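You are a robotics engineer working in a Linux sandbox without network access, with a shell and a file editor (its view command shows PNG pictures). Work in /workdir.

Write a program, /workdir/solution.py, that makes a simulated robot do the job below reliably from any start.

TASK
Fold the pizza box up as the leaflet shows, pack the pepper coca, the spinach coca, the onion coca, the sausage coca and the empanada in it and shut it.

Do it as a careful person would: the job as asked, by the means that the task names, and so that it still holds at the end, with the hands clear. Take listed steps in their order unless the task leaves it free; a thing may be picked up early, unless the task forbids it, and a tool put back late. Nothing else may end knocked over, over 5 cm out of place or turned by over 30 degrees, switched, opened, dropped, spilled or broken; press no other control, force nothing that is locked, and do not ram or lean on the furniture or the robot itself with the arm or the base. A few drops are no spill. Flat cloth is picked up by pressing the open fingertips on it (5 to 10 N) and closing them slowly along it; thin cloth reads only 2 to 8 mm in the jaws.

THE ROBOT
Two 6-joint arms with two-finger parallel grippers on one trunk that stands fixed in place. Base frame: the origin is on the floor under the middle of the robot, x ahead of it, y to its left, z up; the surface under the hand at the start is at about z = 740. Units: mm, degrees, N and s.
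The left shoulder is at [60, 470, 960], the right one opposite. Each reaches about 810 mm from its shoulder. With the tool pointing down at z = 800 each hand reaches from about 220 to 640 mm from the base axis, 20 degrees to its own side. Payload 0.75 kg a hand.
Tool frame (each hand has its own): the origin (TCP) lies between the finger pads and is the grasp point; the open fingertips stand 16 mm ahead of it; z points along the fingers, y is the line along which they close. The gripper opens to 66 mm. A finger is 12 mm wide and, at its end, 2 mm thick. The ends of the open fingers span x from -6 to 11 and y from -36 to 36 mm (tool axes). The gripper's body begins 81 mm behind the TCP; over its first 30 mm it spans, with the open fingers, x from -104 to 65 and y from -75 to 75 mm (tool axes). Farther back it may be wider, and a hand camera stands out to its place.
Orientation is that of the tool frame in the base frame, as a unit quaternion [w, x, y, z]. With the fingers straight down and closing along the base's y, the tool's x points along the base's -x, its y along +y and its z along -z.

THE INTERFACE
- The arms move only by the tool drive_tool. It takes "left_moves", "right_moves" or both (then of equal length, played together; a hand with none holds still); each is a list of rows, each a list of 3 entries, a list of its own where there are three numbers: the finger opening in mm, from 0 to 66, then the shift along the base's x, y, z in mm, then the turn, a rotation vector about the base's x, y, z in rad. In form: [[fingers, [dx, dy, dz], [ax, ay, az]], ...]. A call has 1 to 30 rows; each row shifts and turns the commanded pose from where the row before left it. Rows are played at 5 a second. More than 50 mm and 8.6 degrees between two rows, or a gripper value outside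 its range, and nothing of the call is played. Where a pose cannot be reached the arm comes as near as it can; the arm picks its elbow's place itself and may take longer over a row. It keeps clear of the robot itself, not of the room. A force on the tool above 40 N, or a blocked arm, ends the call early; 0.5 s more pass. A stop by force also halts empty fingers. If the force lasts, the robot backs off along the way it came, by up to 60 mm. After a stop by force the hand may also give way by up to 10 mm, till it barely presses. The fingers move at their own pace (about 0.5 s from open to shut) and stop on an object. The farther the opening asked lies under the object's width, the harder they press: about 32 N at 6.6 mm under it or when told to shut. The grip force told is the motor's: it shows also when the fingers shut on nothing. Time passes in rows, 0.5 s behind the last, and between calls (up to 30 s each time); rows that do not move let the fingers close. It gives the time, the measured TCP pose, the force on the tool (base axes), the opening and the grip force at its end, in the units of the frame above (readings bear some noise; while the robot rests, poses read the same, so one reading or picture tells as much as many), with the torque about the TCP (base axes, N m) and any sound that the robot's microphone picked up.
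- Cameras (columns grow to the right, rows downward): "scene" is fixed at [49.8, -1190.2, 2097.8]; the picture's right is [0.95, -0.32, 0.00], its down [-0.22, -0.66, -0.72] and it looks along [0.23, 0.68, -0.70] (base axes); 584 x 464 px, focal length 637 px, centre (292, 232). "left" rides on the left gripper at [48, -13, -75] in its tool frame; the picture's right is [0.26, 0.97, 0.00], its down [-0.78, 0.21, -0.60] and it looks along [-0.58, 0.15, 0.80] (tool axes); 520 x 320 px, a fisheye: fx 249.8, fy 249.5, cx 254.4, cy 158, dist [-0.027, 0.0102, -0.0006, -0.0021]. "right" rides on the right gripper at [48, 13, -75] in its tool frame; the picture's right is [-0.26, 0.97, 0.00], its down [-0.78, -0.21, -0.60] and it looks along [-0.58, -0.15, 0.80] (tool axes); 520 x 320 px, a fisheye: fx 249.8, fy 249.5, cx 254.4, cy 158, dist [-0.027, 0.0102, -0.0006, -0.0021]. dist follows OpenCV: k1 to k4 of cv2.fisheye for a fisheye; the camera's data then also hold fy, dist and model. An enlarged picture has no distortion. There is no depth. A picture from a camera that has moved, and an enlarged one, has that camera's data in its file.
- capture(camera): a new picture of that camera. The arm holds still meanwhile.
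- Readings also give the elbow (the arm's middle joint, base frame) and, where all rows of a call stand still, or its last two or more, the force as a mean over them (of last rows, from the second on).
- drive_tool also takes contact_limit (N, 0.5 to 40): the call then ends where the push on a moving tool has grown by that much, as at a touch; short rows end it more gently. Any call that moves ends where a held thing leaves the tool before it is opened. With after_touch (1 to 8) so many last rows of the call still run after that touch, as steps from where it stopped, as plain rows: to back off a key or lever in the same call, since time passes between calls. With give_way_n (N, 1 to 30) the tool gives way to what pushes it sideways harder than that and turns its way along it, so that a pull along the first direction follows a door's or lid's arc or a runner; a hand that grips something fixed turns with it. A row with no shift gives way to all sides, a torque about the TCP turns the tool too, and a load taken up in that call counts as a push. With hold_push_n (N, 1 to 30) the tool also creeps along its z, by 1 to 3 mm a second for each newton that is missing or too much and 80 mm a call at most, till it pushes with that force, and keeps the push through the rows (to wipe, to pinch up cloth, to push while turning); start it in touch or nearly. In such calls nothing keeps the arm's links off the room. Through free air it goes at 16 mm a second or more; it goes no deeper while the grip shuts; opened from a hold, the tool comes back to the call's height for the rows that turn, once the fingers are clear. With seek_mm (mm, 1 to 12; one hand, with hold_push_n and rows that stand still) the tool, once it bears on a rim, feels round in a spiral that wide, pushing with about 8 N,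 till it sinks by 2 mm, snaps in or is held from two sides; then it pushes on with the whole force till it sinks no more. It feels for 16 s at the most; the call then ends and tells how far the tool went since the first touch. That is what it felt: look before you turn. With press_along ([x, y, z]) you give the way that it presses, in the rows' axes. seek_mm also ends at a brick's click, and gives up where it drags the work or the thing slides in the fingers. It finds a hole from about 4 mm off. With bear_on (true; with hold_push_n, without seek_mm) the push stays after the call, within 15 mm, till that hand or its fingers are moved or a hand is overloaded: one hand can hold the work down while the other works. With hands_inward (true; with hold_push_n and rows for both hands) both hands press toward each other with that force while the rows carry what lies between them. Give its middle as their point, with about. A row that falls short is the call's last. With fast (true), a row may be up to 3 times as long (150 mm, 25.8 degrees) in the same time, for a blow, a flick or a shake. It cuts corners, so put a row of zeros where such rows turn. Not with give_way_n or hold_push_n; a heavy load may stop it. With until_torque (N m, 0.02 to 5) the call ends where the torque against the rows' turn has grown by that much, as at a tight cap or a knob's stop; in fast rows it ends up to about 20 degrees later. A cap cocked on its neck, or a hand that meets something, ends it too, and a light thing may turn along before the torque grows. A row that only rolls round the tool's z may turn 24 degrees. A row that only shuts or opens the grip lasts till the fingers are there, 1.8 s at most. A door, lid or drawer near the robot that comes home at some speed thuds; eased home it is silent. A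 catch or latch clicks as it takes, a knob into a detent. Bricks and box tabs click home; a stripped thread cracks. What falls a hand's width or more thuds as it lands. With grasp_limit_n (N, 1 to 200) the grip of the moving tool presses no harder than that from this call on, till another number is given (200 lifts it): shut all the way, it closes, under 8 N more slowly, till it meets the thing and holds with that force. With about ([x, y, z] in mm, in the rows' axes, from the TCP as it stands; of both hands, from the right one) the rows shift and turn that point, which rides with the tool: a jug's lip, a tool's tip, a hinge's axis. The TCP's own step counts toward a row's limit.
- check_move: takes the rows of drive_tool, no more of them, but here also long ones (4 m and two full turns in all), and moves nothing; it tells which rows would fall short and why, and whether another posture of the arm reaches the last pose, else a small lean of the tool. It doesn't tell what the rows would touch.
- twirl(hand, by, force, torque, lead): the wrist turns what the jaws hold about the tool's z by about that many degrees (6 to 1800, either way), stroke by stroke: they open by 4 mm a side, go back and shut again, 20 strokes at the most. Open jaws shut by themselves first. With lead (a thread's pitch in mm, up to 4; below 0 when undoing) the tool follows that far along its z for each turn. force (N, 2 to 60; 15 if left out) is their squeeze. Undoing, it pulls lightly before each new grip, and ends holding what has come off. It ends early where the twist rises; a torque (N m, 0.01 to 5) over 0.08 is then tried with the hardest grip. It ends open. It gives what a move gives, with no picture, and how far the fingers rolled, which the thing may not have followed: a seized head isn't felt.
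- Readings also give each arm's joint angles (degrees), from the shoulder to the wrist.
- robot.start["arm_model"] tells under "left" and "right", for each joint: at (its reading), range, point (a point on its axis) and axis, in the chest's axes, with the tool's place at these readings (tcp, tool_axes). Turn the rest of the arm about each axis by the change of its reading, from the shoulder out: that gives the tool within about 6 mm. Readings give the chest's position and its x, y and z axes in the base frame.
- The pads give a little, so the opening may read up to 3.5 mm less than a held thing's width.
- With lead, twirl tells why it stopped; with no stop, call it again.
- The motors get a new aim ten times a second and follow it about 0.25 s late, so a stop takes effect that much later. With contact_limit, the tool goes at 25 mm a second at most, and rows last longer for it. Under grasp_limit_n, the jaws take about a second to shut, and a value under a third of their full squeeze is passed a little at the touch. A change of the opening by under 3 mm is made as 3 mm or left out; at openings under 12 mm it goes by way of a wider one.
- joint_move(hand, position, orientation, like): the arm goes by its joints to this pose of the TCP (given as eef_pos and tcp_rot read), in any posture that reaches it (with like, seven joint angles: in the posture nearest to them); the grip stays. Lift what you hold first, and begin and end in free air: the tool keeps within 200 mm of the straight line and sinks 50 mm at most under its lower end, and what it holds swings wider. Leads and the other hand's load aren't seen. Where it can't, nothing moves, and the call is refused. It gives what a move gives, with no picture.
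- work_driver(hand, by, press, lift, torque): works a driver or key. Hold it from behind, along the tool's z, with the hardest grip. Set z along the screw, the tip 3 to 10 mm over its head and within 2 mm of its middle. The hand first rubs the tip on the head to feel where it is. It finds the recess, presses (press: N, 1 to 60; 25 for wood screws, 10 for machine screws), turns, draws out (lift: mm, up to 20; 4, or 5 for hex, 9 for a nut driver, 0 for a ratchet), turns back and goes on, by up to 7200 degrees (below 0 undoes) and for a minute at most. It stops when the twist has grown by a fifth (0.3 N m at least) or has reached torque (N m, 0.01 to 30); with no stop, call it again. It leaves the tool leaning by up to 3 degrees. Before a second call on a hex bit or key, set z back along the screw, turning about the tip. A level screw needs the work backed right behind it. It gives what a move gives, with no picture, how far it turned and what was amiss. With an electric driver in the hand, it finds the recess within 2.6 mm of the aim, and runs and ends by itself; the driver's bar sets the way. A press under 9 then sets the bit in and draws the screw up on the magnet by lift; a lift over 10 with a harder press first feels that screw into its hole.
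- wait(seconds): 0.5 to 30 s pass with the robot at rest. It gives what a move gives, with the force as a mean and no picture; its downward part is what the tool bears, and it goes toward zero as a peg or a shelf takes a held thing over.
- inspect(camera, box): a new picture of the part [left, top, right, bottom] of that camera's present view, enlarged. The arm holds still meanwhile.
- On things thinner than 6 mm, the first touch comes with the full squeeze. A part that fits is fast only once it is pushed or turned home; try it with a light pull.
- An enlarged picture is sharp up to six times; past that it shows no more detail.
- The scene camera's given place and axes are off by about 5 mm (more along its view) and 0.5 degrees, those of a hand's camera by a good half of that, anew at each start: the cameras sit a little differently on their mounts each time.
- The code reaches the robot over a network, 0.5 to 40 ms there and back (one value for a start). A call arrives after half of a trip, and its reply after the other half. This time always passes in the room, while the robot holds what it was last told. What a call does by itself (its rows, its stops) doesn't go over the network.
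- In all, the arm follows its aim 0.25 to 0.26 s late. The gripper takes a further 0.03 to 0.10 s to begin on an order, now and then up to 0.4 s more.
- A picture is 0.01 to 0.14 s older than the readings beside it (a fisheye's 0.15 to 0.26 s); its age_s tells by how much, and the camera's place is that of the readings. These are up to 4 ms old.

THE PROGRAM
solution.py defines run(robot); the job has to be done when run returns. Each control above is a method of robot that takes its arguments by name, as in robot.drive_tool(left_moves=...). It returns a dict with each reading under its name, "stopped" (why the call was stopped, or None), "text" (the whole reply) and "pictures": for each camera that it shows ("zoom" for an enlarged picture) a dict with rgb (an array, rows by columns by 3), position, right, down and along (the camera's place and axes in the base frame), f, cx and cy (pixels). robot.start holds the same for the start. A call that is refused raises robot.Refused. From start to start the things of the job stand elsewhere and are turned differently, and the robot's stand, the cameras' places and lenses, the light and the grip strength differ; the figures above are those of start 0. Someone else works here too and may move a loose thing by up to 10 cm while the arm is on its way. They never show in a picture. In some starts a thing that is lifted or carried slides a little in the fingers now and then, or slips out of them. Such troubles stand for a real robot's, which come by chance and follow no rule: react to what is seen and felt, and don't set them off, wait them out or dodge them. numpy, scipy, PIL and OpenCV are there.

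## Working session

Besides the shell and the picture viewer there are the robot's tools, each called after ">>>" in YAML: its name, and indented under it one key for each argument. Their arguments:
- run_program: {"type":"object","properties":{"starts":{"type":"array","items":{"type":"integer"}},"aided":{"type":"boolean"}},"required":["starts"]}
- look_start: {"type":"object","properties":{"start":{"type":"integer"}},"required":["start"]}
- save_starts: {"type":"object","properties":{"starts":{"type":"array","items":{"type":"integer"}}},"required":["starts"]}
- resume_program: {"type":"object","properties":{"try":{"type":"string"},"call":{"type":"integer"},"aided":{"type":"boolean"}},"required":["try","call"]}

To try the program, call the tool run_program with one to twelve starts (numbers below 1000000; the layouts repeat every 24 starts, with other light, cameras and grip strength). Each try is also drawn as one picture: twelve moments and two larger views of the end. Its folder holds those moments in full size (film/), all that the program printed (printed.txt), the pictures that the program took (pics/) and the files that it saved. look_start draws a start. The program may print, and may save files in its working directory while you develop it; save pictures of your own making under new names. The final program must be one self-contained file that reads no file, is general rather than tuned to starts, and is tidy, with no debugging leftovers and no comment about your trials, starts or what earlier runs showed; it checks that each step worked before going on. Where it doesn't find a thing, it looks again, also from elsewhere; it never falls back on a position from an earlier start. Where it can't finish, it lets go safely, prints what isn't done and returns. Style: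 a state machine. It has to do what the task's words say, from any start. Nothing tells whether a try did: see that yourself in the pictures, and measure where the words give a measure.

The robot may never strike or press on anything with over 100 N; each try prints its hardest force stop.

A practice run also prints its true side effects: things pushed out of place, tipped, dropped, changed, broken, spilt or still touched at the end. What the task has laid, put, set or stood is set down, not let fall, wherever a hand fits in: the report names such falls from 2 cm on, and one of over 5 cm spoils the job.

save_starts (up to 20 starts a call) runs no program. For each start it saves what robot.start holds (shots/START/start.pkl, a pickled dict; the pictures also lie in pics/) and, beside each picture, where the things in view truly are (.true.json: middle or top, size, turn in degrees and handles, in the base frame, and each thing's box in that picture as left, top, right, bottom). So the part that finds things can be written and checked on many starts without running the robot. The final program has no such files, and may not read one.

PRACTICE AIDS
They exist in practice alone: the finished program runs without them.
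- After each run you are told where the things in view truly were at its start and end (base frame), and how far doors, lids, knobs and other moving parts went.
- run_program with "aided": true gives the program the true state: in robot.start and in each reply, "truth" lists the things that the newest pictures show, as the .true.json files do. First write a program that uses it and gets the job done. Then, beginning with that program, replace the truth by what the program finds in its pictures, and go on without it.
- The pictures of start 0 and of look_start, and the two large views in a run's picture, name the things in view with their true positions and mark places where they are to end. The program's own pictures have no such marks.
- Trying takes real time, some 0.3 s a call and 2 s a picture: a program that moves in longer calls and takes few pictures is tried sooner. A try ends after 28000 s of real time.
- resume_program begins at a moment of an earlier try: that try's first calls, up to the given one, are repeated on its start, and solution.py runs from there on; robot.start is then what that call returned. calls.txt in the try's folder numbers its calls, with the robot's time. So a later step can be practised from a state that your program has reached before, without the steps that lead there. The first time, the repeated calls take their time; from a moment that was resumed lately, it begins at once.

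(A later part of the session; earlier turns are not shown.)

```bash
cd /workdir; cat src/c_arm.py src/f_rig.py
```

```text
# ---------------------------------------------------------------- the arms

UPPER_ARM, FOREARM, HAND, ELBOW_CRANK = 305.86, 300.0, 199.7, 11.236
JOINT_FRICTION = np.array([0.1, 0.68, 0.3, 0.2, 0.28, 0.2])
JOINT_STIFFNESS = np.array([900, 5000, 4000, 200, 1300, 180.0])
OPEN = 66.0
DOWN = np.diag([-1.0, 1.0, -1.0])

Step = namedtuple("Step", "pose width force", defaults=(None, None, None))
Drive = namedtuple("Drive", "command aim lag width force")
STILL = Step()
RELAX = Step(force=NO_FORCE)


def block_points(*spans, spacing=14):
    points = grid(*[np.linspace(a, b, int((b - a) / spacing) + 2) for a, b in spans])
    return points[((points == points.min(0)) | (points == points.max(0))).any(1)]


def finger_points(width, side):
    """One wedge-shaped finger, in the tool's frame."""
    points = []
    for depth in np.linspace(0, 97, 14):
        taper = min(depth, 60) * 0.36
        for x, y in product(np.linspace(-4 - taper, 8 + taper, 4), (max(0, depth - 25) * 0.1, 2 + taper)):
            points.append((x, side * (width / 2 + y), FINGERTIP - depth))
    return np.array(points)


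HAND_BLOCKS = [block_points((-22, 22), (-75, 75), (-111, -81)), block_points((36, 62), (-25, 25), (-88, -63)),
               block_points((-104, -40), (-21, 21), (-150, -95)), block_points((-35, 33), (-28, 28), (-215, -81))]
HAND_CORNERS = np.vstack([grid((-22, 22), (-75, 75), (-111, -81)), grid((-104, -40), (-21, 21), (-150, -95)),
                          grid((62,), (-25, 25), (-88, -63)), grid((0,), (0,), (-215,))])
FINGER_CORNERS = np.vstack([grid((2.5,), (-35, 35), (FINGERTIP,)), grid((-15, 19), (-46, 46), (-14,)),
                            grid((-26, 30), (-57, 57), (-44,))])


def hand_parts(T, width):
    return [placed(T, part) for part in (finger_points(width, 1), finger_points(width, -1), *HAND_BLOCKS)]


class Linkage:
    """The kinematics of one arm: yaw, shoulder and elbow, then a roll, pitch, roll wrist."""

    def __init__(self, shoulder):
        self.shoulder = np.array(shoulder, float)

    def forward(self, q):
        """The tool's pose, and the points and axes of the joints."""
        upper = turn(Z, q[0]) @ turn(Y, q[1] + ELBOW_CRANK)
        fore = upper @ turn(Y, q[2] - ELBOW_CRANK)
        rolled = fore @ turn(Z, q[3])
        R = rolled @ turn(Y, q[4]) @ turn(Z, q[5])
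        elbow = self.shoulder + UPPER_ARM * upper[:, 2]
        wrist = elbow + FOREARM * fore[:, 2]
        return (pose(wrist + HAND * R[:, 2], R), np.array([self.shoulder, self.shoulder, elbow, wrist, wrist, wrist]),
                np.array([Z, upper[:, 1], upper[:, 1], fore[:, 2], rolled[:, 1], R[:, 2]]))

    def pose(self, q):
        return self.forward(q)[0]

    def tip_jacobian(self, q):
        """The fingertips' shift for each radian of each joint."""
        T, points, axes = self.forward(q)
        return np.cross(axes, placed(T, Z * FINGERTIP) - points).T

    def joints(self, T):
        """The joint angles for a pose, or for each of many. Out of reach, the elbow is straight."""
        wrist = T[..., :3, 3] - HAND * T[..., :3, 2] - self.shoulder
        out, up = length(wrist[..., :2]), wrist[..., 2]
        stretch = (out ** 2 + up ** 2 - UPPER_ARM ** 2 - FOREARM ** 2) / (2 * UPPER_ARM * FOREARM)
        bend = np.degrees(np.arccos(np.clip(stretch, -1, 1)))
        yaw = bearing(wrist[..., 1], wrist[..., 0])
        tilt = bearing(out, up) - bearing(FOREARM * sin(bend), UPPER_ARM + FOREARM * cos(bend))
        c, s, cy, sy = (v[..., None] for v in (cos(tilt + bend), sin(tilt + bend), cos(yaw), sin(yaw)))
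        ahead, y = cy * T[..., 0, :3] + sy * T[..., 1, :3], cy * T[..., 1, :3] - sy * T[..., 0, :3]
        x, z = c * ahead - s * T[..., 2, :3], s * ahead + c * T[..., 2, :3]
        pitch = np.degrees(np.arccos(np.clip(z[..., 2], -1, 1)))
        return np.stack([yaw, tilt - ELBOW_CRANK, bend + ELBOW_CRANK, bearing(y[..., 2], x[..., 2]), pitch,
                         bearing(z[..., 1], -z[..., 0])], -1)

    def joints_near(self, T, near):
        q = self.joints(T)
        both = near + wrapped(np.array([q, q * [1, 1, 1, 1, -1, 1] + [0, 0, 0, 180, 0, 180]]) - near)
        return both[abs(both - near).sum(1).argmin()]

    def parts(self, T, width):
        """Points on the fingers, the hand and the forearm."""
        elbow, wrist = self.forward(self.joints(T))[1][2:4]
        R = attitude(wrist - elbow, Z)
        ring = [32 * (R[:, 0] * cos(a) + R[:, 1] * sin(a)) for a in range(0, 360, 45)]
        forearm = np.linspace(elbow, wrist + 15 * R[:, 2], 14)[:, None] + ring
        return hand_parts(T, width) + [forearm.reshape(-1, 3)]


class Arm:
    """One soft arm. Poses given to it are true ones: it allows for its offsets, friction and give."""

    def __init__(self, rig, name):
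        self.rig, self.name = rig, name
        self.side = 1 if name == "left" else -1
        self.linkage = Linkage((60, 470 * self.side, 960))
        self.usual_joints = np.array([-45 * self.side, 25, 85, 0, 65, 0])
        self.drive = Drive(self.read_pose(), self.read_joints(), np.zeros(6), self.width, NO_FORCE)
        self.bias = np.zeros(6)
        self.fixed_lag = None
        self.holding = False

    def reading(self, what):
        return self.rig.reply[f"{self.name}_{what}"]

    def read_pose(self):
        return pose(self.reading("eef_pos"), Rotation.from_quat(np.roll(self.reading("tcp_rot"), -1)).as_matrix())

    def read_joints(self):
        return self.linkage.joints(self.read_pose())

    @property
    def width(self):
        return float(np.clip(self.reading("width"), 0, OPEN))

    @property
    def felt(self):
        return np.array(self.reading("contact_force"))

    def true(self, q):
        return self.rig.tracker.true_joints(self, q)

    def motor(self, q):
        return self.rig.tracker.motor_joints(self, q)

    @property
    def pose(self):
        return self.linkage.pose(self.true(self.read_joints()))

    @property
    def aim(self):
        return self.linkage.pose(self.true(self.drive.aim))

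    @property
    def other(self):
        return self.rig.arms[self is self.rig.arms[0]]

    def outward(self, point):
        return unit((point - self.linkage.shoulder) * [1, 1, 0])

    def natural(self, point, tipped=0.0):
        """The rotation in which the arm reaches for a point with its wrist unrolled."""
        return leaning(self.outward(point), tipped)

    def cloud(self, steps):
        return np.vstack([part for T, width in steps for part in self.linkage.parts(T, width)])

    def ease(self, paths):
        """How far the joints stay from their limits along each path of poses; below 0 it cannot be played."""
        q = self.motor(self.linkage.joints(paths))
        rolls = abs(np.unwrap(q[..., [3, 5]], period=360, axis=-2)).max(-1)
        return np.min([(67 - q[..., 1]) / 5, (q[..., 2] - 25) / 15, (150 - q[..., 2]) / 8, (q[..., 4] - 14) / 8,
                       (120 - q[..., 4]) / 5, (165 - rolls) / 10], axis=(0, -1))

    def miss(self):
        """How far the fingertips are from where they should be."""
        return placed(self.aim, Z * FINGERTIP) - placed(self.pose, Z * FINGERTIP)

    def force_to_arrive(self, axes=3, most=14.0):
        """The push that makes up for that miss; with two axes, only its level part."""
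        J = self.linkage.tip_jacobian(self.read_joints())[:axes]
        give = np.radians(J / JOINT_STIFFNESS) @ J.T + 0.15 * np.eye(axes)
        force = self.drive.force.copy()
        force[:axes] = capped(force[:axes] + 0.85 * np.linalg.solve(give, self.miss()[:axes]), most)
        return force

    def fix_lag(self, start, end):
        """Keep the allowance for friction steady through a move in touch, so that the push does not jump."""
        self.fixed_lag = 0.85 * np.clip(wrapped(self.linkage.joints(end) - self.linkage.joints(start)), -1, 1)

    def plan(self, steps, pace, spin):
        """The drive's state after each row on the way through these steps."""
        _, q, lag, width, force = self.drive
        here, states = self.aim, []
        for step in steps:
            goal = here if step.pose is None else step.pose
            push = force if step.force is None else step.force
            width = width if step.width is None else float(np.clip(step.width, 0, OPEN))
            way = difference(goal, here)
            count = int(np.ceil(max(length(way[:3]) / pace, length(way[3:]) / spin, length(push - force) / 5, 1) - 1e-6))
            for share in np.arange(1, count + 1) / count:
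                last, q = q, self.motor(self.linkage.joints_near(nudged(here, way * share), self.true(q)))
                lag = np.clip(lag + (q - last) / 0.06, -1, 1) if self.fixed_lag is None else self.fixed_lag
                now = force + (push - force) * share
                lead = JOINT_FRICTION * lag + now @ self.linkage.tip_jacobian(q) / JOINT_STIFFNESS
                states.append(Drive(nudged(self.linkage.pose(q + lead), self.bias), q, lag, width, now))
            here, force = goal, push
        return states

    def learn_bias(self):
        """In free air: take in how far from its command the arm has come to rest."""
        q = self.read_joints()
        rest = self.linkage.pose(q + JOINT_FRICTION * self.drive.lag)
        self.drive, self.bias = self.drive._replace(aim=q), difference(self.drive.command, rest)
        if length(self.bias[3:]) > 6:
            self.drive, self.bias = self.drive._replace(command=rest), np.zeros(6)

    def take_stop(self):
        """After a stop the command lies where the tool has got to."""
        here = self.read_pose()
        self.drive = Drive(here, self.linkage.joints(nudged(here, -self.bias)), np.zeros(6), self.drive.width, NO_FORCE)
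        self.fixed_lag = None

    def take_shortfall(self):
        lead = difference(self.drive.command, self.linkage.pose(self.drive.aim))
        self.drive = self.drive._replace(command=nudged(self.read_pose(), lead), aim=self.read_joints())

    def route(self, goal, width=None, height=0.0):
        """Steps that rise, cross over while the joints turn the way their ranges allow, and come down."""
        start = self.aim
        q0, q1 = self.true(self.drive.aim), self.linkage.joints(goal)
        level = max(start[2, 3], goal[2, 3], height)
        shares = np.linspace(0, 1, int(abs(q1 - q0).max() / 20) + 2)[0 if level > start[2, 3] + 3 else 1:]
        places = [np.r_[start[:2, 3] + (goal - start)[:2, 3] * share, level] for share in shares]
        steps = [Step(pose(place, self.linkage.pose(q0 + (q1 - q0) * share)[:3, :3]), width if share else None)
                 for place, share in zip(places, shares)]
        return steps + [Step(goal, width)]

    def move(self, *steps, **options):
        self.rig.move({self: steps}, **options)

    def glide(self, *steps, pace=45):
        self.move(*steps, pace=pace, spin=8, free=True)


# ---------------------------------------------------------------- the robot

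class Rig:
    """Both arms with their cameras, and what is known of the box and the room."""
    MOST_ROWS, ROW_SHIFT, ROW_TURN = 30, 49.0, 8.5

    def __init__(self, robot):
        self.robot, self.reply = robot, robot.start
        self.tracker, self.room = Tracker(), Room()
        self.arms = Arm(self, "left"), Arm(self, "right")

    @property
    def box(self):
        return planar(self.tracker.place)

    @property
    def angles(self):
        return self.tracker.angles

    def assume_moved(self, way, mm, degrees):
        """The box has gone some way, given in its own frame."""
        self.tracker.assume_place(np.r_[placed(self.box, np.r_[way[:2], 0])[:2], self.tracker.place[2] + way[2]], mm, degrees)

    # ---- moving

    def move(self, ways, pace=30, spin=6, free=False, late=False, laden=False, **options):
        """Play each arm's steps together.

        free: the move ends in free air. late: the fingers keep time with the arm, which lags a row.
        laden: a thing leaving the fingers ends the move.
        """
        plans = {arm: arm.plan(steps, pace, spin) for arm, steps in ways.items()}
        count = max(map(len, plans.values())) + free + late
        for arm, plan in plans.items():
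            plan += plan[-1:] * (count - len(plan))
            if late:
                plan[:] = [state._replace(width=before.width) for state, before in zip(plan, [arm.drive] + plan)]
        done = false_alarms = 0
        while done < count:
            rows, reached = self.rows(plans, done)
            self.reply = self.robot.drive_tool(**{f"{arm.name}_moves": rows[arm] for arm in plans}, **options)
            why = self.reply["stopped"]
            if why:
                for arm in plans:
                    arm.take_stop()
                false_alarms += 1
                if laden or "held thing" not in why or false_alarms > 3:
                    raise Stopped(why)
                row = re.search(r"row (\d+)", why)
                done = reached[min(int(row.group(1)), len(reached)) - 1] if row else done
                continue
            done = reached[-1] + 1
            for arm, plan in plans.items():
                arm.drive = plan[done - 1]
                if any(key.startswith(f"{arm.name} hand out") for key in self.reply):
                    arm.take_shortfall()
        if free:
            for arm in plans:
                arm.learn_bias()

    def rows(self, plans, first):
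        """As many rows as one call takes, and for each the state that it leads to."""
        rows, reached = {arm: [] for arm in plans}, []
        last = {arm: arm.drive.command for arm in plans}
        for k in range(first, max(map(len, plans.values()))):
            ways = {arm: difference(plan[k].command, last[arm]) for arm, plan in plans.items()}
            parts = int(max(max(length(w[:3]) / self.ROW_SHIFT, length(w[3:]) / self.ROW_TURN) for w in ways.values())) + 1
            if len(reached) + parts > self.MOST_ROWS:
                break
            for arm, way in ways.items():
                rows[arm] += [[plans[arm][k].width, list(way[:3] / parts), list(np.radians(way[3:]) / parts)]] * parts
                last[arm] = plans[arm][k].command
            reached += [k] * parts
        return rows, reached

    def wait(self, seconds):
        while seconds >= 0.5:
            self.reply = self.robot.wait(seconds=float(min(seconds, 30)))
            seconds -= 30

    def safe_height(self):
        return TABLE + max(card_corners(self.angles)[:, 2].max(), 30) + FINGERTIP + 30

    def fly(self, arm, goal, width=OPEN):
        self.make_way({arm: goal})
        arm.glide(*arm.route(goal, width, self.safe_height()))

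    def make_way(self, goals):
        """Park each idle arm that is in the way of the other one."""
        for arm, goal in goals.items():
            if not arm.other.holding:
                route = arm.cloud([(step.pose, OPEN) for step in arm.route(goal, OPEN, self.safe_height())])
                if cKDTree(route).query(arm.other.cloud([(arm.other.aim, OPEN)]), distance_upper_bound=60)[0].min() < 50:
                    self.park(arm.other)

    def park(self, *arms):
        self.move({arm: arm.route(pose((300, 380 * arm.side, 980), DOWN), OPEN, self.safe_height()) for arm in arms},
                  pace=45, spin=8, free=True)

    # ---- looking

    def picture(self, arm):
        reply = self.robot.capture(camera=arm.name)
        if f"{arm.name}_eef_pos" in reply:
            self.reply = reply
        return self.masked(arm, reply["pictures"][arm.name])

    def masked(self, arm, data):
        picture = Picture(data, arm)
        if arm.width > 30:
            self.tracker.fit_fingers(picture)
        parts = hand_parts(arm.pose, arm.width)[:2] + arm.other.linkage.parts(arm.other.pose, arm.other.width)
        picture.hide(self.tracker.camera(picture), parts)
        return picture

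    def look(self, arm):
        """Update the box from where this hand is. Tells whether the box was found."""
        return self.tracker.fit_box(self.picture(arm))

    def vantages(self, target):
        """Hands and poses from which a point is well seen, the handiest first."""
        for arm in sorted(self.arms, key=lambda arm: length(target - arm.linkage.shoulder)):
            out = arm.outward(target)
            views = (pose(target + [-60, 50 * arm.side, 230], DOWN), pose(target - 110 * out + 170 * Z, arm.natural(target)),
                     pose(target + [-130, 150 * arm.side, 280], DOWN))
            for view in views:
                view[2, 3] = max(view[2, 3], self.safe_height())
                if self.comfort(arm, view[None]) > 0.3:
                    yield arm, view

    def comfort(self, arm, paths):
        """How well an arm can play each path, in its joints and clear of the room."""
        ease = np.array(arm.ease(paths))
        likely = ease > 0
        ease[likely] = np.minimum(ease[likely], self.room.ease(paths[likely]))
        return ease

    def inspect(self, creases=(), within=1.5, first=None):
        """Look at the box, if given with one hand from where it is, until its place and these creases are known well."""
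        poses = panel_poses(self.angles)
        middles = [placed(poses[name], PANEL_POINTS[name].mean(0)) for name in creases]
        views = list(self.vantages(placed(self.box, np.mean(middles + [Y * 30], 0) * [1, 1, 0])))
        for arm, view in ([(first, None)] if first else []) + views:
            if view is not None:
                self.fly(arm, view)
            if not self.look(arm):
                self.tracker.loosen(15, 4)
            elif self.tracker.place_doubt[2] < 1 and all(self.tracker.doubts[name] < within for name in creases):
                return True
        return False
```

```bash
cd /workdir; cat src/g_skills.py
```

```text
# ---------------------------------------------------------------- moves on the box

class Skill:
    """A move that can be made in several ways, each given by a few tool poses in the box's frame."""
    ENOUGH, WIDTH, BERTH = 1.2, OPEN, 25

    def __init__(self, rig, angles=None):
        self.rig, self.tracker = rig, rig.tracker
        self.angles = rig.angles if angles is None else angles
        self.arm, self.helpers = None, []

    def ways(self):
        """Each way's drawback, followed by its settings."""
        raise NotImplementedError

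    def setup(self, *settings):
        raise NotImplementedError

    def outline(self):
        """The poses that the hand must be able to take, in their order."""
        raise NotImplementedError

    def firm_spots(self):
        """The points that the hand presses on, which need the table under them."""
        return [np.zeros(3)]

    # ---- planning

    @cached_property
    def table(self):
        """The settings, drawbacks, outlines and firm spots of all ways."""
        rows = []
        for drawback, *settings in self.ways():
            self.setup(*settings)
            rows.append((settings, drawback, self.outline(), self.firm_spots()))
        settings, *columns = zip(*rows) if rows else ([], [], np.zeros((0, 1, 4, 4)), np.zeros((0, 1, 3)))
        return (settings, *map(np.array, columns))

    def ratings(self, arm, boxes):
        """How comfortable each way is for an arm, with the box at each of these poses."""
        *_, paths, spots = self.table
        firm = (placed(boxes[:, None], spots)[..., 0].min(-1) - Room.FIRM_FROM) / 5 + 1
        return np.minimum(self.rig.comfort(arm, boxes[:, None, None] @ paths), firm)

    def best_comfort(self, arm, boxes):
        parts = np.array_split(boxes, len(boxes) * len(self.table[0]) // 20000 + 1)
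        return np.concatenate([self.ratings(arm, part).max(1, initial=-9) for part in parts])

    def comfort(self, boxes):
        """How comfortable the best way is, the other hand's part included."""
        best = np.full(len(boxes), -9.0)
        for arm in self.rig.arms:
            comfort = self.best_comfort(arm, boxes)
            for helper in self.helpers:
                likely = comfort > np.maximum(best, 0)
                comfort[likely] = np.minimum(comfort[likely], helper.best_comfort(arm.other, boxes[likely]))
            best = np.maximum(best, comfort)
        return best

    def ranked(self, arms, box):
        """The ways that can be played, as (merit, arm, settings), the best first."""
        found = [(min(comfort, self.ENOUGH) - drawback * np.clip(comfort, 0.3, 1), arm, settings) for arm in arms
                 for comfort, settings, drawback in zip(self.ratings(arm, box[None])[0], *self.table[:2]) if comfort > 0]
        return sorted(found, key=lambda way: -way[0])

    def adopt(self, arm, settings):
        self.arm = arm
        self.setup(*settings)

    def swept(self, box):
        """The room that the arm needs for this move."""
        path = list(box @ np.array(self.outline()))
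        return self.arm.cloud([(T, self.WIDTH) for T in path + [shifted(path[0], 70 * Z), shifted(path[-1], 70 * Z)]])

    def choose(self, box, variety=0):
        """Settle on a good way that leaves the other hand room for its part. Tells whether there is one."""
        ways = self.ranked(self.rig.arms, box)
        skip = variety % max(1, sum(merit > ways[0][0] - 0.5 for merit, *_ in ways))
        hopeless = []
        for _, arm, settings in ways[skip:] + ways[:skip]:
            self.adopt(arm, settings)
            if hopeless.count(arm) < 4 and all(helper.fit_beside(self, box) for helper in self.helpers):
                return True
            hopeless.append(arm)
        return False

    def fit_beside(self, main, box):
        """Settle on a way for the other hand that keeps clear of a move. Tells whether there is one."""
        taken, arm, best = cKDTree(self.taken_by(main, box)), main.arm.other, (-99, None)
        for merit, _, settings in self.ranked([arm], box)[:60]:
            if merit > best[0]:
                self.adopt(arm, settings)
                gap = taken.query(self.swept(box)[::3], distance_upper_bound=60)[0].min()
                if gap > self.BERTH:
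                    best = max(best, (merit + (min(gap, 55) - 55) / 15, settings), key=lambda way: way[0])
        if best[1] is not None:
            self.adopt(arm, best[1])
        return best[1] is not None

    def taken_by(self, main, box):
        return main.swept(box)

    # ---- playing

    def step(self, T=None, width=None, force=None):
        """A step given in the box's frame."""
        box = self.rig.box
        return Step(None if T is None else box @ T, width, None if force is None else box[:3, :3] @ force)

    def tip(self, y=0.0, x=2.5):
        """Where a spot of the fingertips' plane is, in the box's frame."""
        return placed(inverse(self.rig.box) @ self.arm.pose, [x, y, FINGERTIP])

    def fly(self, T, width=None):
        self.rig.fly(self.arm, self.rig.box @ T, self.WIDTH if width is None else width)

    def sight(self, T, width=None):
        """Hover at a pose and take a close look at the box."""
        self.fly(T, width)
        self.tracker.loosen(2.5, 1)
        if not self.rig.look(self.arm):
            raise Stopped("the box is not where it was")

    def hover(self, T, width=None):
        """Come to rest at a pose in free air."""
        self.arm.glide(self.step(T, width), pace=15)
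        if length(difference(self.arm.aim, self.rig.box @ T)[:3]) > 2:
            self.arm.glide(self.step(T), pace=15)

    def lift_off(self):
        lift_off(self.rig, self.arm)


class Hold(Skill):
    """Press the box to the table with both fingertips, on card that lies flat, while it stays or moves some way."""

    def __init__(self, rig, spots, way=np.zeros(3), angles=None):
        super().__init__(rig, angles)
        self.spots, self.way = spots, way

    def ways(self):
        raised = card_points(self.angles)
        raised = cKDTree(np.vstack([raised[raised[:, 2] > 9], Z * 1e3]))
        fingers = np.vstack(hand_parts(np.eye(4), self.WIDTH)[:2])
        for spot, heading, tipped in product(self.spots, range(0, 360, 30), (8, 22, 36)):
            self.setup(spot, heading, tipped)
            if raised.query(placed(self.pressing, fingers), distance_upper_bound=12)[0].min() > 9:
                yield tipped / 70 + length(spot - self.spots[0]) / 250, spot, heading, tipped

    def setup(self, spot, heading, tipped):
        self.spot = np.r_[spot, THICKNESS]
        self.pressing = tip_at(self.spot, leaning(turn(Z, heading)[:, 0], tipped), x=7.0)

    def outline(self):
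        return [self.pressing] + [planar(self.way, 0) @ self.pressing] * bool(self.way.any())

    def firm_spots(self):
        return [self.spot, placed(planar(self.way, 0), self.spot)]

    def take(self, force=22.0):
        touch_down(self.rig, {self.arm: self.rig.box @ self.pressing}, force)


def touch_down(rig, goals, force):
    """Bring open fingertips down on the card and press."""
    rig.make_way(goals)
    rig.move({arm: arm.route(shifted(T, 20 * Z), OPEN, rig.safe_height()) for arm, T in goals.items()}, 45, 8, free=True)
    rig.move({arm: [Step(shifted(T, 10 * Z)), Step(shifted(T, 5 * Z)), Step(shifted(T, 2 * Z)), Step(T), Step(force=-force * Z)]
              for arm, T in goals.items()}, 12)
    for arm in goals:
        arm.holding = True


def lift_off(rig, *arms):
    for arm in arms:
        arm.holding = False
    rig.move({arm: [RELAX, Step(shifted(arm.aim, 12 * Z)), Step(shifted(arm.aim, 80 * Z))] for arm in arms}, 35, free=True)


class Drag:
    """Slide the flat blank some way, given in its own frame, with a fingertip of each hand on it."""
    FORCE = 9.0
    SPOTS = grid((0, -55, 55), (0, -50, 50, 180, 230, 275, -120))

    def __init__(self, rig, way):
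        self.rig, self.way, self.holds = rig, way, []

    def choose(self, box):
        hold = Hold(self.rig, self.SPOTS, self.way)
        options = [list({tuple(way[2][0]): way for way in hold.ranked([arm], box)[::-1]}.values()) for arm in self.rig.arms]

        def merit(pair):
            apart = (box[:2, :2] @ (pair[0][2][0] - pair[1][2][0]))[1]
            return min(way[0] for way in pair) + min(apart, 360) / 120

        for pair in sorted(product(*options), key=merit, reverse=True)[:12]:
            self.holds = [Hold(self.rig, self.SPOTS, self.way) for _ in pair]
            for hold, (_, arm, settings) in zip(self.holds, pair):
                hold.adopt(arm, settings)
            if cKDTree(self.holds[0].swept(box)).query(self.holds[1].swept(box))[0].min() > 35:
                return True
        return False

    def run(self):
        rig, box, down = self.rig, self.rig.box, -self.FORCE * Z
        travel = {hold: placed(box @ planar(self.way, 0), hold.spot) - placed(box, hold.spot) for hold in self.holds}
        shares = np.linspace(0, 1, int(max(map(length, travel.values())) / 8) + 3)[1:]
        arms = [hold.arm for hold in self.holds]
        touch_down(rig, {hold.arm: box @ hold.pressing for hold in self.holds}, self.FORCE)
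        rig.assume_moved(self.way, 10, 3)
        rig.move({hold.arm: [Step(box @ planar(self.way * share, 0) @ hold.pressing, None,
                                  down + capped(travel[hold] / 2, self.FORCE / 2)) for share in shares] + [STILL]
                  for hold in self.holds})
        for _ in range(4):
            if max(length(arm.miss()[:2]) for arm in arms) < 2.5:
                break
            rig.move({arm: [Step(force=arm.force_to_arrive(2, 12)), STILL] for arm in arms})
        rig.move({arm: [Step(force=down)] for arm in arms})
        lift_off(rig, *arms)


class Grip(Skill):
    """Pinch a side wall from above, to hold the box or to carry it some way, given in its own frame."""
    WIDTH, DEPTH = 30.0, 23.0

    def __init__(self, rig, spots, way=np.zeros(3), angles=None):
        super().__init__(rig, angles)
        self.spots, self.way = spots, way

    def ways(self):
        for name, v, flip, tipped in product(SIDES, self.spots, (1, -1), (0, -10, 10, -20, 20)):
            if self.angles[name] > 70:
                yield abs(tipped) / 60 + abs(v - self.spots[0]) / 100, name, v, flip, tipped

    def setup(self, name, v, flip, tipped):
        up = PANELS[name].out
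        self.name = name
        self.pinch = tip_at(PANELS[name].crease + up * (WALL - self.DEPTH) + Y * v,
                            attitude(Y * sin(tipped) - up * cos(tipped), Z * flip))

    def at(self, angle=None):
        return panel_poses({self.name: self.angles[self.name] if angle is None else angle})[self.name] @ self.pinch

    def outline(self):
        return [planar(self.way * share, 0) @ self.at() for share in (0, 0.5, 1)]

    def take(self):
        self.sight(backed(self.at(), 85), 40)
        self.angles = self.rig.angles
        self.hover(backed(self.at(), self.DEPTH + 12), self.WIDTH)
        self.arm.move(self.step(self.at()), pace=12)
        self.arm.move(Step(width=0), STILL, grasp_limit_n=200)
        self.arm.holding = True
        if not 0.8 < self.arm.width < 7:
            raise Stopped("the side wall is not in the fingers")

    def let_go(self):
        self.arm.holding = False
        self.arm.glide(RELAX, Step(width=24), STILL, Step(backed(self.arm.aim, 30)), Step(backed(self.arm.aim, 90), 40), pace=30)

    def run(self):
        self.take()
        count = int(max(length(self.way[:2]) / 12, abs(self.way[2]) / 3)) + 2
        steps = [self.step(planar(self.way * share, 3) @ self.at()) for share in np.linspace(0, 1, count)]
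        self.rig.assume_moved(self.way, 5, 3)
        self.arm.move(*steps, self.step(self.at()), STILL, pace=14)
        self.let_go()


# ---------------------------------------------------------------- sides, ears, wings and flap

class FlapSkill(Skill):
    """A move on a side, a wing or the flap while the panel that it hangs on lies flat."""
    LEEWAY = {**dict.fromkeys(SIDES, 65), **dict.fromkeys(WINGS, 35), FLAP: 55}

    def __init__(self, rig, name, angles=None):
        super().__init__(rig, angles)
        self.name, self.panel = name, PANELS[name]
        self.out, self.axis = self.panel.out, np.cross(self.panel.out, Z)
        self.span = ((self.panel.outline - self.panel.crease[:2]) @ self.out[:2]).max()

    def ways(self):
        for along, heading, tipped in product((0, -0.5, 0.5, -1, 1), (1, -1), (6, 12, 18)):
            yield tipped / 40 + abs(along) / 5, along, heading, tipped

    def setup(self, along, heading, tipped):
        """The fingers close across the crease and lean a little along it, so that one corner of each tip leads."""
        self.hinge = self.panel.crease + self.axis * along * self.LEEWAY[self.name]
        R = leaning(self.axis * heading, tipped)
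        self.outer = np.sign(R[:, 1] @ self.out)
        self.upright = turn(Z, -6 * np.sign(np.cross(Z, R[:, 0]) @ self.out)) @ R

    def finger_at(self, point, tilt, width, finger):
        """The pose with the outer (1) or the inner (-1) fingertip at a point, tilted the way the card folds."""
        return tip_at(point, turn(self.axis, tilt) @ self.upright, finger * self.outer * width / 2, 7.5)


class Pry(FlapSkill):
    """Start a crease from flat: one fingertip pins the card inside it, the other lifts the free edge."""
    GAP, FIRST_TILT, LAST_TILT = 62.5, -3.3, 38

    def anchor(self):
        return self.hinge - self.out * (self.GAP - self.span) + THICKNESS * Z

    def firm_spots(self):
        return [self.anchor()]

    def outline(self):
        return [self.finger_at(self.anchor(), tilt, width, -1) for tilt, width in ((0, OPEN), (20, 60), (40, 57))]

    def pinned(self, anchor, tilt, width, squeeze=0.0, force=None):
        return self.step(self.finger_at(anchor, tilt, width, -1), width - squeeze, force)

    def bear(self, reading):
        """The push that brings the force read to about so much."""
        felt = self.arm.felt
        lacking = np.sqrt(max(reading ** 2 - felt[:2] @ felt[:2], 100)) - felt[2]
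        return -Z * np.clip(-self.arm.drive.force[2] + np.clip(0.8 * lacking, -8, 8), 8, 34) - 2 * self.out

    def anchored(self):
        """Where the inner fingertip has got to."""
        return self.tip(-self.outer * self.arm.width / 2, 7.5)

    def run(self):
        arm, anchor, tilt = self.arm, self.anchor(), self.FIRST_TILT
        self.sight(self.finger_at(anchor + 70 * Z, tilt, OPEN, -1))
        self.hover(self.finger_at(anchor + 10 * Z, tilt, OPEN, -1))
        self.tracker.loosen(6, 2, [self.name], 8)
        arm.move(self.pinned(anchor, tilt, OPEN), Step(force=-12 * Z), STILL, pace=3, grasp_limit_n=200)
        anchor[2] = self.anchored()[2]
        arm.fix_lag(*(self.pinned(anchor, t, self.GAP).pose for t in (tilt, 16)))
        push = -20 * Z - 2 * self.out
        arm.move(self.pinned(anchor, tilt, OPEN, 0, push), self.pinned(anchor, tilt, self.GAP, 6), STILL, STILL, late=True)
        arm.move(self.step(force=self.bear(31)))
        for bent in (3, 9, 14, 18, 22, 26, 31, 37, 44, 52):
            width, anchor = arm.width, self.anchored()
            needed = bearing(self.span * sin(bent) - THICKNESS, self.span * cos(bent) + max(width + 2 - self.span, 0)) + 0.5
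            if needed > self.LAST_TILT + 3 or width < self.span - 9:
                break
            tilt = min(needed, self.LAST_TILT)
            arm.move(self.pinned(anchor, tilt, width, min(11, 6 + bent / 3), self.bear(31 if bent < 19 else 27)), spin=4)
            if bent > 3 and arm.reading("grip_force") < 3:
                break
        self.tracker.assume_angle(self.name, max(float(springback(bent)) - 5, self.angles[self.name]), 7)
        arm.move(Step(None, arm.width, -10 * Z), Step(force=-4 * Z))
        arm.fixed_lag = None
        arm.glide(RELAX, Step(shifted(arm.aim, 10 * Z)), Step(shifted(arm.aim, 35 * Z)),
                  self.pinned(self.anchor() + 70 * Z, self.FIRST_TILT, OPEN), pace=25)


class Press(FlapSkill):
    """Fold a started crease over with the pad of the outer finger, while the other hand holds the box."""
    TILT, WIDTH, FROM_EDGE, MOMENT = -6, 60.0, 11.0, 200.0

    def __init__(self, rig, name, goal=150.0, seconds=0.0, angles=None):
        super().__init__(rig, name, angles)
        self.goal, self.seconds, self.level = goal, seconds, 0.0
        self.start = float(np.clip(self.angles.get(name, 0), 6, 110))
        if name in SIDES:
            spots = np.r_[grid((0, -55, 55), (0, -50, 50)), grid((0,), (115, -115))]
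        else:
            spots = grid((0, -40, 40), (250, 215, 275, 180))
        self.helpers = [Hold(rig, spots, angles=angles)]

    def firm_spots(self):
        return [self.hinge - 12 * self.out]

    def contact(self, angle):
        """Where the fingertip is when the card stands at an angle: under its edge at first, then on its back."""
        along, back = self.out * cos(angle) + Z * sin(angle), self.out * sin(angle) - Z * cos(angle)
        edge = self.hinge + (Z + back) * THICKNESS / 2 + self.span * along
        if angle >= 80:
            return edge - self.FROM_EDGE * along
        first = min(self.span * sin(self.start) - 1, self.FROM_EDGE)
        below = np.interp(angle, (50, 80), (first, self.FROM_EDGE))
        return edge - below * (Z + 0.19 * self.out)

    def at(self, angle, off=0.0):
        return self.finger_at(self.contact(angle) + off + self.level * Z, self.TILT, self.WIDTH, 1)

    def outline(self):
        return [self.at(self.start, 7 * self.out), self.at(70), self.at(self.goal)]

    def push(self, angle, bent):
        """The force on card that is bent so far beyond its rest."""
        strength = self.MOMENT / (self.span - self.FROM_EDGE) * np.clip(bent / 40, 0, 1)
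        return strength * (Z * cos(angle) - self.out * sin(angle)) - self.out * np.interp(angle, (45, 80), (3, 0))

    def fingertip(self):
        return self.tip(self.outer * self.WIDTH / 2, 7.5) - self.level * Z

    def find_table(self):
        """Touch the table beside the card's edge, so that the fingertip is sure to pass under it."""
        down = self.at(self.start, 7 * self.out - self.contact(self.start)[2] * Z)
        self.arm.move(self.step(down), Step(force=-9 * Z), STILL, pace=5)
        self.level = float(np.clip(self.fingertip()[2], -4, 4))

    def reached(self):
        inward, up = (self.fingertip() - self.hinge - Z * THICKNESS / 2) @ np.c_[-self.out, Z]
        return 180 - bearing(up, inward) + np.degrees(THICKNESS / 2 / np.hypot(inward, up))

    def run(self):
        rig, arm, (holder,) = self.rig, self.arm, self.helpers
        holder.take()
        clear = 7 * self.out + (self.span * sin(self.start) + 10 - self.contact(self.start)[2]) * Z
        self.sight(self.at(self.start, clear + 40 * Z))
        self.start = float(np.clip(rig.angles[self.name], 6, 110))
        self.hover(self.at(self.start, clear))
        if self.start < 20:
            self.find_table()
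        else:
            self.hover(self.at(self.start, 7 * self.out))
        self.tracker.loosen(4, 2, CREASES, 0.5)
        self.tracker.assume_angle(self.name, (self.start + springback(self.goal)) / 2, 30)
        angles = np.linspace(self.start, self.goal, int((self.goal - self.start) / 6) + 2)
        arm.move(RELAX, self.step(self.at(self.start), None, self.push(self.start, 0)), STILL, pace=3)
        arm.move(*(self.step(self.at(a), None, self.push(a, a - self.start)) for a in angles[1:]), STILL)
        aim = self.goal
        for _ in range(3):
            if abs(self.goal - self.reached()) < 1.5:
                break
            aim += np.clip(0.8 * (self.goal - self.reached()), -8, 8)
            arm.move(self.step(self.at(aim)), STILL)
        rig.wait(self.seconds)
        rest = springback(self.goal)
        arm.move(*(self.step(self.at(a), None, self.push(a, a - rest - 10) * (a > rest)) for a in np.linspace(aim, rest, 9)[1:]))
        arm.glide(self.step(self.at(rest, 10 * self.out), None, NO_FORCE), self.step(self.at(rest, 10 * self.out + 70 * Z)), pace=25)
        holder.lift_off()
        if self.name in SIDES:
            self.tracker.loosen(0, 0, [name for name in CREASES if PANELS[name].parent == self.name], 10)


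class Twist(Skill):
    """Fold an ear in: pinch it from above and swing it round its crease, while the other hand holds the box."""
    WIDTH = 30.0

    def __init__(self, rig, name, goal=160.0, seconds=0.0, angles=None):
        super().__init__(rig, angles)
        self.name, self.goal, self.seconds = name, goal, seconds
        self.panel, self.start = PANELS[name], self.angles.get(name, 0)
        self.depth = np.interp(goal, (155, 168), (20, 13))
        spots = (170, 240, -160) if name in FRONT_EARS else (-130, -160, -50, 230, 275)
        self.helpers = [Hold(rig, grid((0,), spots), angles=angles)]

    def ways(self):
        return [(0, 1), (0, -1)]

    def setup(self, flip):
        self.flip = flip

    def at(self, angle, above=0.0):
        side = self.panel.parent
        up = PANELS[side].out
        spot = self.panel.crease + up * (49.4 - self.depth + above) + self.panel.out * (36 + self.depth / 3)
        poses = panel_poses({side: min(self.angles.get(side, 90), 91), self.name: angle})
        return poses[self.name] @ tip_at(spot, attitude(-up, Z * self.flip))

    def outline(self):
        return [self.at(angle) for angle in np.linspace(self.start, self.goal, 5)]

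    def run(self):
        rig, arm, (holder,) = self.rig, self.arm, self.helpers
        holder.take()
        self.sight(self.at(self.start, 75), 40)
        self.angles, self.start = rig.angles, rig.angles[self.name]
        self.hover(self.at(self.start, self.depth + 12), self.WIDTH)
        rest = springback(self.goal) + 3 * (self.seconds > 0)
        self.tracker.loosen(4, 2, [self.panel.parent], 1.5)
        self.tracker.assume_angle(self.name, (self.start + rest) / 2, 30)
        arm.move(self.step(self.at(self.start)), pace=10)
        arm.move(Step(width=0), STILL, grasp_limit_n=200)
        arm.move(*(self.step(self.at(a)) for a in np.linspace(self.start, self.goal, 22)[1:]), STILL, spin=8)
        rig.wait(self.seconds)
        arm.move(*(self.step(self.at(a)) for a in np.linspace(self.goal, rest, 10)[1:]), spin=8)
        arm.glide(Step(width=22), STILL, self.step(self.at(rest, 35)), self.step(self.at(rest, 90), 40), pace=30)
        holder.lift_off()
```

```bash
cd /workdir; cat src/z_job.py src/e_room.py
```

```text
# ---------------------------------------------------------------- the job

class Job:
    """The state machine. Each state looks at what is done, does one step and names the next state."""
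    AT_EASE = 0.35

    def __init__(self, robot):
        self.rig = Rig(robot)
        self.tracker = self.rig.tracker
        self.tries, self.bends = {}, {}
        self.interrupted = None

    def run(self, state="survey"):
        while state:
            try:
                state = self.step(state)
            except Stopped:
                self.interrupted = self.interrupted if state == "recover" else state
                state = "recover"

    def step(self, state):
        return getattr(self, state)()

    def attempt(self, what, most):
        """Count a try at something, and tell how many came before it."""
        self.tries[what] = self.tries.get(what, 0) + 1
        if self.tries[what] > most:
            raise Stuck(f"{what} did not work in {most} tries")
        return self.tries[what] - 1

    # ---- finding things

    def survey(self):
        """Find the blank, learn the arms' offsets on it, and chart the table."""
        rig, first = self.rig, self.rig.robot.start["pictures"]
        pictures = [rig.masked(arm, first[arm.name]) for arm in rig.arms]
        for y, tipped in ((170, -12), (170, 15), (450, 18), (420, -8)):
            views = {arm: pose((330 + 3 * tipped, y * arm.side, 1060), attitude(lean(X, tipped), Y)) for arm in rig.arms}
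            rig.move({arm: arm.route(view, OPEN) for arm, view in views.items()}, 45, 8, free=True)
            pictures += [rig.picture(arm) for arm in rig.arms]
        views = [(picture, self.tracker.camera(picture)) for picture in [Picture(first["scene"])] + pictures[:6]]
        self.tracker.assume_place(find_blank(views)[1], 15, 3)
        for picture in pictures[2:6] + pictures[:2]:
            self.tracker.fit_box(picture)
        rig.room.chart([(picture, self.tracker.camera(picture)) for picture in pictures], rig.box)
        for arm in rig.arms:
            self.calibrate(arm)
        rig.room.chart([(picture, self.tracker.camera(picture)) for picture in pictures], rig.box)
        return "fold_sides"

    def calibrate(self, arm):
        rig = self.rig
        spots = placed(rig.box, grid((-40, 0, 40), range(-100, 260, 20), (0,)))
        spot = spots[(abs(length((spots - arm.linkage.shoulder)[:, :2]) - 470) + abs(spots[:, 0] - 380) / 3).argmin()]
        for shift, tipped, roll in (((-20, 50, 140), 0, 0), ((30, 20, 130), 10, -50), ((0, 0, 110), 10, 50)):
            point = spot + np.multiply(shift, [1, arm.side, 1])
            rig.fly(arm, pose(point, arm.natural(point, tipped) @ turn(Z, roll * arm.side)))
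            rig.look(arm)
        rig.park(arm)

    def recover(self):
        """After a move that ended early: let go, draw back and look again."""
        rig = self.rig
        self.attempt("getting clear", 25)
        for arm in rig.arms:
            arm.fixed_lag, arm.holding = None, False
        low = [arm for arm in rig.arms if arm.aim[2, 3] < rig.safe_height() - 10]
        if low:
            rig.move({arm: [Step(None, max(arm.width, 24), NO_FORCE), STILL] for arm in low})
            rig.move({arm: [Step(backed(arm.aim, 60))] for arm in low}, 15, free=True)
        self.tracker.loosen(15, 5, CREASES, 1)
        rig.inspect([name for name, doubt in self.tracker.doubts.items() if doubt > 2.5], 2.5)
        return self.interrupted

    # ---- finding a place to work

    def ahead(self, group):
        """The moves of a group, which one place of the box should suit, and those of the next group."""
        rig, sides = self.rig, dict.fromkeys(SIDES, 90)
        tray = {**dict.fromkeys(SIDES + FRONT_EARS + BACK_EARS + FRONT_CHAIN, 90)}
        creased = {**tray, **dict.fromkeys(WINGS, 95), FLAP: 60}
        groups = {"sides": [skill for name in SIDES for skill in (Pry(rig, name, {}), Press(rig, name, angles={}))],
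                  "ears": [Twist(rig, name, 170, angles=sides) for name in FRONT_EARS + BACK_EARS],
                  "front": [Front(rig, sides), PressTop(rig)],
                  "wings": [skill for name in WINGS + (FLAP,) for skill in (Pry(rig, name, tray), Press(rig, name, angles=tray))],
                  "lid": [RaiseLid(rig, creased)],
                  "shut": [Shut(rig, {**creased, "back wall": 25})]}
        return list(groups.values())[list(groups).index(group):][:2]

    def perform(self, skill, group, what, most, creases=(), within=1.5):
        """Make a move and look at these creases, or first bring the box to where it can be made. Tells which."""
        rig = self.rig
        variety = self.tries.get(what, 0) // 2
        possible = skill.choose(rig.box, variety)
        now = skill.comfort(rig.box[None])[0] if possible else 0
        if now < self.AT_EASE:
            if self.move_box_for(skill, group, now):
                return False
            if not skill.choose(rig.box, variety):
                raise Stuck(f"there is no place for {what}")
        self.attempt(what, most)
        skill.run()
        rig.inspect(creases, within, skill.arm)
        return True

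    def move_box_for(self, skill, group, now):
        """Bring the box to a better place for a move and for those that follow. Tells whether there is one."""
        rig, here = self.rig, self.tracker.place
        places = grid(range(330, 450, 10), range(-260, 261, 20), 180 * np.round(here[2] / 180) + np.arange(-30, 31, 7.5))
        gap = np.min([rig.room.card_gap(planar(here + (places - here) * share), rig.angles) + 20 * (1 - share)
                      for share in (0.33, 0.67, 1)], 0)
        places, gap = places[gap > 10], gap[gap > 10]
        comfort = np.minimum(skill.comfort(planar(places)), 1)
        keep = np.flatnonzero(comfort > max(min(comfort.max(initial=0) - 0.3, 0.6), now + 0.15))
        keep = keep[::len(keep) // 250 + 1]
        places, merit = places[keep], (3 * comfort + np.minimum(gap, 30) / 30)[keep]
        for weight, skills in zip((1, 0.3), self.ahead(group)):
            merit += weight * sum(np.clip(other.comfort(planar(places)), 0, 1) for other in skills)
        merit -= length((places - here) * [1, 1, 3]) / 300
        for place in places[np.argsort(-merit)[:12]]:
            if skill.choose(planar(place)) and self.move_box(place):
                return True
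        return False

    def move_box(self, place):
        """Bring the box to a place, or some of the way there. Tells whether the hands could."""
        rig = self.rig
        way = np.r_[placed(inverse(rig.box), np.r_[place[:2], TABLE])[:2], place[2] - self.tracker.place[2]]
        for share in (1, 0.6, 0.3):
            for mover in (Grip(rig, (40, 0, 60), way * share), Drag(rig, way * share)):
                if mover.choose(rig.box):
                    self.attempt("moving the box", 25)
                    mover.run()
                    rig.inspect()
                    return True
        return False

    # ---- folding

    def bend_for(self, name, rest, first):
        """How far to bend a crease so that it comes to rest at an angle, learning from the last try."""
        last, now = self.bends.get(name), self.rig.angles[name]
        return first if last is None else last + (rest - now) / 0.63 * (abs(rest - now) < 15)

    def fold_flaps(self, names, group, least, rest, first_bend, seconds):
        """One step in folding the sides, the wings or the flap. Tells whether they all stand far enough."""
        rig, angles = self.rig, self.rig.angles
        todo = [name for name in names if angles[name] < least]
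        if not todo:
            return True
        name = min(todo, key=lambda name: angles[name] > 7)
        if angles[name] < 7:
            self.perform(Pry(rig, name), group, f"lifting the {name}", 10, [name], 2)
        else:
            press = Press(rig, name, self.bend_for(name, rest, first_bend), seconds)
            if self.perform(press, group, f"folding the {name}", 7, [name], 1):
                self.bends[name] = press.goal
        return False

    def fold_sides(self):
        return "fold_ears" if self.fold_flaps(SIDES, "sides", 88, 92, 150, 60) else "fold_sides"

    def fold_ears(self):
        angles = self.rig.angles
        todo = [name for name in FRONT_EARS + BACK_EARS if angles[name] < (74 if name in FRONT_EARS else 89)]
        if not todo:
            return "fold_front"
        name = todo[0]
        rest, first, seconds = (82, 155, 0) if name in FRONT_EARS else (95, 168, 30)
        twist = Twist(self.rig, name, min(self.bend_for(name, rest, first), 180), seconds)
        if self.perform(twist, "ears", f"folding the {name}", 6, [name]):
            self.bends[name] = twist.goal
        return "fold_ears"

    def front_is_rolled(self):
        wall, top, inner = (self.rig.angles[name] for name in FRONT_CHAIN)
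        return wall > 84 and top + inner > 165

    def fold_front(self):
        if self.front_is_rolled():
            return "lock_front"
        self.perform(Front(self.rig), "front", "rolling the front", 5, FRONT_CHAIN, 2.5)
        return "fold_front"

    def lock_front(self):
        if not self.perform(PressTop(self.rig), "front", "pressing the tabs home", 4, FRONT_CHAIN, 2.5):
            return "lock_front"
        return "fold_wings" if self.front_is_rolled() else "fold_front"

    def fold_wings(self):
        return "fold_flap" if self.fold_flaps(WINGS, "wings", 92, 97, 156, 45) else "fold_wings"

    def fold_flap(self):
        return "raise_lid" if self.fold_flaps([FLAP], "wings", 53, 60, 108, 0) else "fold_flap"

    def raise_lid(self):
        if self.rig.angles["back wall"] > 15:
            return "shut"
        self.perform(RaiseLid(self.rig), "lid", "raising the lid", 4, ["back wall", "lid"])
        return "raise_lid"

    def shut(self):
        angles = self.rig.angles
        if angles["back wall"] > 80 and angles["back wall"] + angles["lid"] > 176:
            return None
        self.perform(Shut(self.rig), "shut", "shutting the lid", 5, ["back wall", "lid"])
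        return "shut"


def run(robot):
    Job(robot).run()


# ---------------------------------------------------------------- seeing the room

class Chart:
    """A square grid laid over the table, on which pictures are drawn as if from above."""

    def __init__(self, corner, size, cell):
        self.corner, self.cell = np.array(corner, float), cell
        self.shape = tuple(int(side / cell) for side in size)
        self.points = (self.corner + cell * grid(*map(range, self.shape))).reshape(self.shape + (2,))

    def index(self, points):
        cells = np.clip(np.rint((points[..., :2] - self.corner) / self.cell), 0, np.array(self.shape) - 1).astype(int)
        return cells[..., 0], cells[..., 1]

    def draw(self, picture, camera, z=TABLE):
        """The picture's colours on the level plane at z, and where it shows that plane."""
        points = placed(inverse(camera), np.dstack([self.points, np.full(self.shape, z)]))
        pixels = picture.project(points).astype(np.float32)
        seen = picture.shows(pixels) & (points[..., 2] > 0.2 * length(points))
        return cv2.remap(picture.rgb, pixels, None, cv2.INTER_LINEAR).astype(np.float32), seen

    def mask(self, polygons, margin=0.0):
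        image = np.zeros(self.shape, np.uint8)
        for polygon in polygons:
            corners = np.rint((polygon[:, 1::-1] - self.corner[::-1]) / self.cell * 16).astype(np.int32)
            cv2.fillPoly(image, [corners], 1, shift=4)
        return self.distance(image > 0) <= margin

    def distance(self, mask):
        return np.minimum(cv2.distanceTransform(np.uint8(~mask), cv2.DIST_L2, 5), 1e3) * self.cell

    def match(self, evidence, polygons, yaws, band):
        """The score and the (x, y, yaw) at which a shape best covers the evidence, with none in a band round it."""
        reach = self.cell * int(max(length(polygon).max() for polygon in polygons) / self.cell + band / self.cell + 1)
        stamp, found = Chart((-reach, -reach), (2 * reach + self.cell,) * 2, self.cell), []
        for yaw in yaws:
            distance = stamp.distance(stamp.mask([polygon @ turn(Z, yaw)[:2, :2].T for polygon in polygons]))
            inside, around = distance == 0, (distance > 0) & (distance <= band)
            kernel = np.float32(inside / inside.sum() - around / around.sum())
            score = cv2.filter2D(np.float32(evidence), -1, kernel, borderType=cv2.BORDER_CONSTANT)
            found.append((score.max(), *self.points[np.unravel_index(score.argmax(), self.shape)], yaw))
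        return max(found)[0], np.array(max(found)[1:])


TABLE_CHART = Chart((100, -850), (800, 1700), 4)


def redness(rgb):
    return np.log((rgb[..., 0] + 5) / (rgb[..., 2] + 5))


def whiteness(rgb, seen):
    """1 for white, -1 for brown, 0 for what is hidden or dark."""
    value = np.clip((0.38 - redness(rgb)) / 0.15, -1, 1)
    bright = rgb[..., 2] > 0.5 * np.percentile(rgb[..., 2][seen], 90)
    return value * seen * ((value < 0) | bright)


def find_blank(views):
    """Where the flat blank lies, roughly, from pictures and the poses of their cameras."""
    evidence = np.mean([whiteness(*TABLE_CHART.draw(*view)) for view in views], 0)
    return TABLE_CHART.match(evidence, [panel.outline for panel in PANELS.values()], range(0, 360, 4), 30)


class Room:
    """How high things stand on and round the table: the robot's stand, the leaflet and the boards."""
    BOARDS = ((265, 100), (180, 100))
    STAND_EDGE, STAND_TOP = 170, 833
    LEAFLET_SLOPE, LEAFLET_HEIGHT, LADEN_BOARD = 1.5, 275, 32
    FIRM_FROM = 280

    def __init__(self):
        self.boards = []
        self.leaflet = np.zeros(TABLE_CHART.shape, bool)
        self.update()

    def chart(self, views, box):
        """Find the leaflet and the boards in pictures taken while the flat blank lies at this pose."""
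        chart = TABLE_CHART
        blank = chart.mask([placed(box, np.pad(panel.outline, ((0, 0), (0, 1)))) for panel in PANELS.values()], 10)
        white = np.array([whiteness(*chart.draw(*view)) for view in views])
        ahead = (chart.points[..., 0] > 400) & ~blank
        solid = ahead & (white.max(0) > 0.5) & ((white < -0.5).sum(0) < 0.34 * (white > 0.5).sum(0))
        solid = cv2.morphologyEx(np.uint8(solid), cv2.MORPH_OPEN, np.ones((4, 4), np.uint8))
        self.leaflet = cv2.morphologyEx(solid, cv2.MORPH_CLOSE, np.ones((15, 15), np.uint8)) > 0
        self.find_boards(views, blank | self.leaflet)

    def find_boards(self, views, taken):
        chart, total, count = TABLE_CHART, 0, 0
        for view in views:
            rgb, seen = chart.draw(*view, TABLE + 10)
            wood = seen & (redness(rgb) > 0.4) & ~taken
            if wood.sum() > 500:
                yellow = np.log(rgb + 3) @ [-0.6, 1, -0.4]
                total, count = total + wood * np.clip((yellow - np.median(yellow[wood])) / 0.06 - 0.6, -1, 1), count + wood
        evidence, self.boards = total / np.maximum(count, 1), []
        for side in (1, -1):
            half = np.where(side * chart.points[..., 1] > 0, evidence, -1)
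            found = [(*chart.match(half, [rectangle(*size)[:, :2]], range(0, 180, 4), 16), size) for size in self.BOARDS]
            score, place, size = max(found, key=lambda match: match[0])
            if score > 0.5:
                self.boards.append((place, size))
        self.update()

    def update(self):
        chart = TABLE_CHART
        boards = chart.mask([placed(planar(place), rectangle(*size)) for place, size in self.boards])
        slope = np.minimum(chart.distance(~self.leaflet) * self.LEAFLET_SLOPE, self.LEAFLET_HEIGHT)
        heights = np.maximum(slope, boards * self.LADEN_BOARD)
        stand = chart.points[..., 0] <= self.STAND_EDGE
        heights[stand] = self.STAND_TOP - TABLE
        self.room_left = chart.distance(boards | self.leaflet)
        levels = np.arange(0, 300, 10)
        spans = np.array([chart.distance(heights > level) for level in levels], np.float32)
        above = np.maximum(levels[:, None] - levels - 5, 0)
        self.gaps = np.array([np.hypot(spans, rise[:, None, None]).min(0) for rise in above], np.float32)

    def gap(self, points):
        """How far points are from the things in the room."""
        level = np.clip((points[..., 2] - TABLE) // 10, 0, len(self.gaps) - 1).astype(int)
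        return self.gaps[(level, *TABLE_CHART.index(points))]

    def ease(self, paths):
        """How well the hand stays clear of the room along each path; below 0 it does not."""
        body, fingers = placed(paths, HAND_CORNERS), placed(paths, FINGER_CORNERS)
        return np.min([(self.gap(body).min(-1) - 8) / 6, (self.gap(fingers).min(-1) - 4) / 6,
                       (body[..., 2].min(-1) - TABLE - 12) / 6], axis=(0, -1))

    def card_gap(self, boxes, angles):
        """How far the box, at each of these poses, lies from the boards and the leaflet."""
        rim = np.unique(np.rint(card_points(angles)[:, :2] / 12) * 12, axis=0)
        rim = rim[(cKDTree(rim).query(rim, 5)[0][:, -1] > 13)]
        return self.room_left[TABLE_CHART.index(placed(boxes, np.pad(rim, ((0, 0), (0, 1)))))].min(-1)
```

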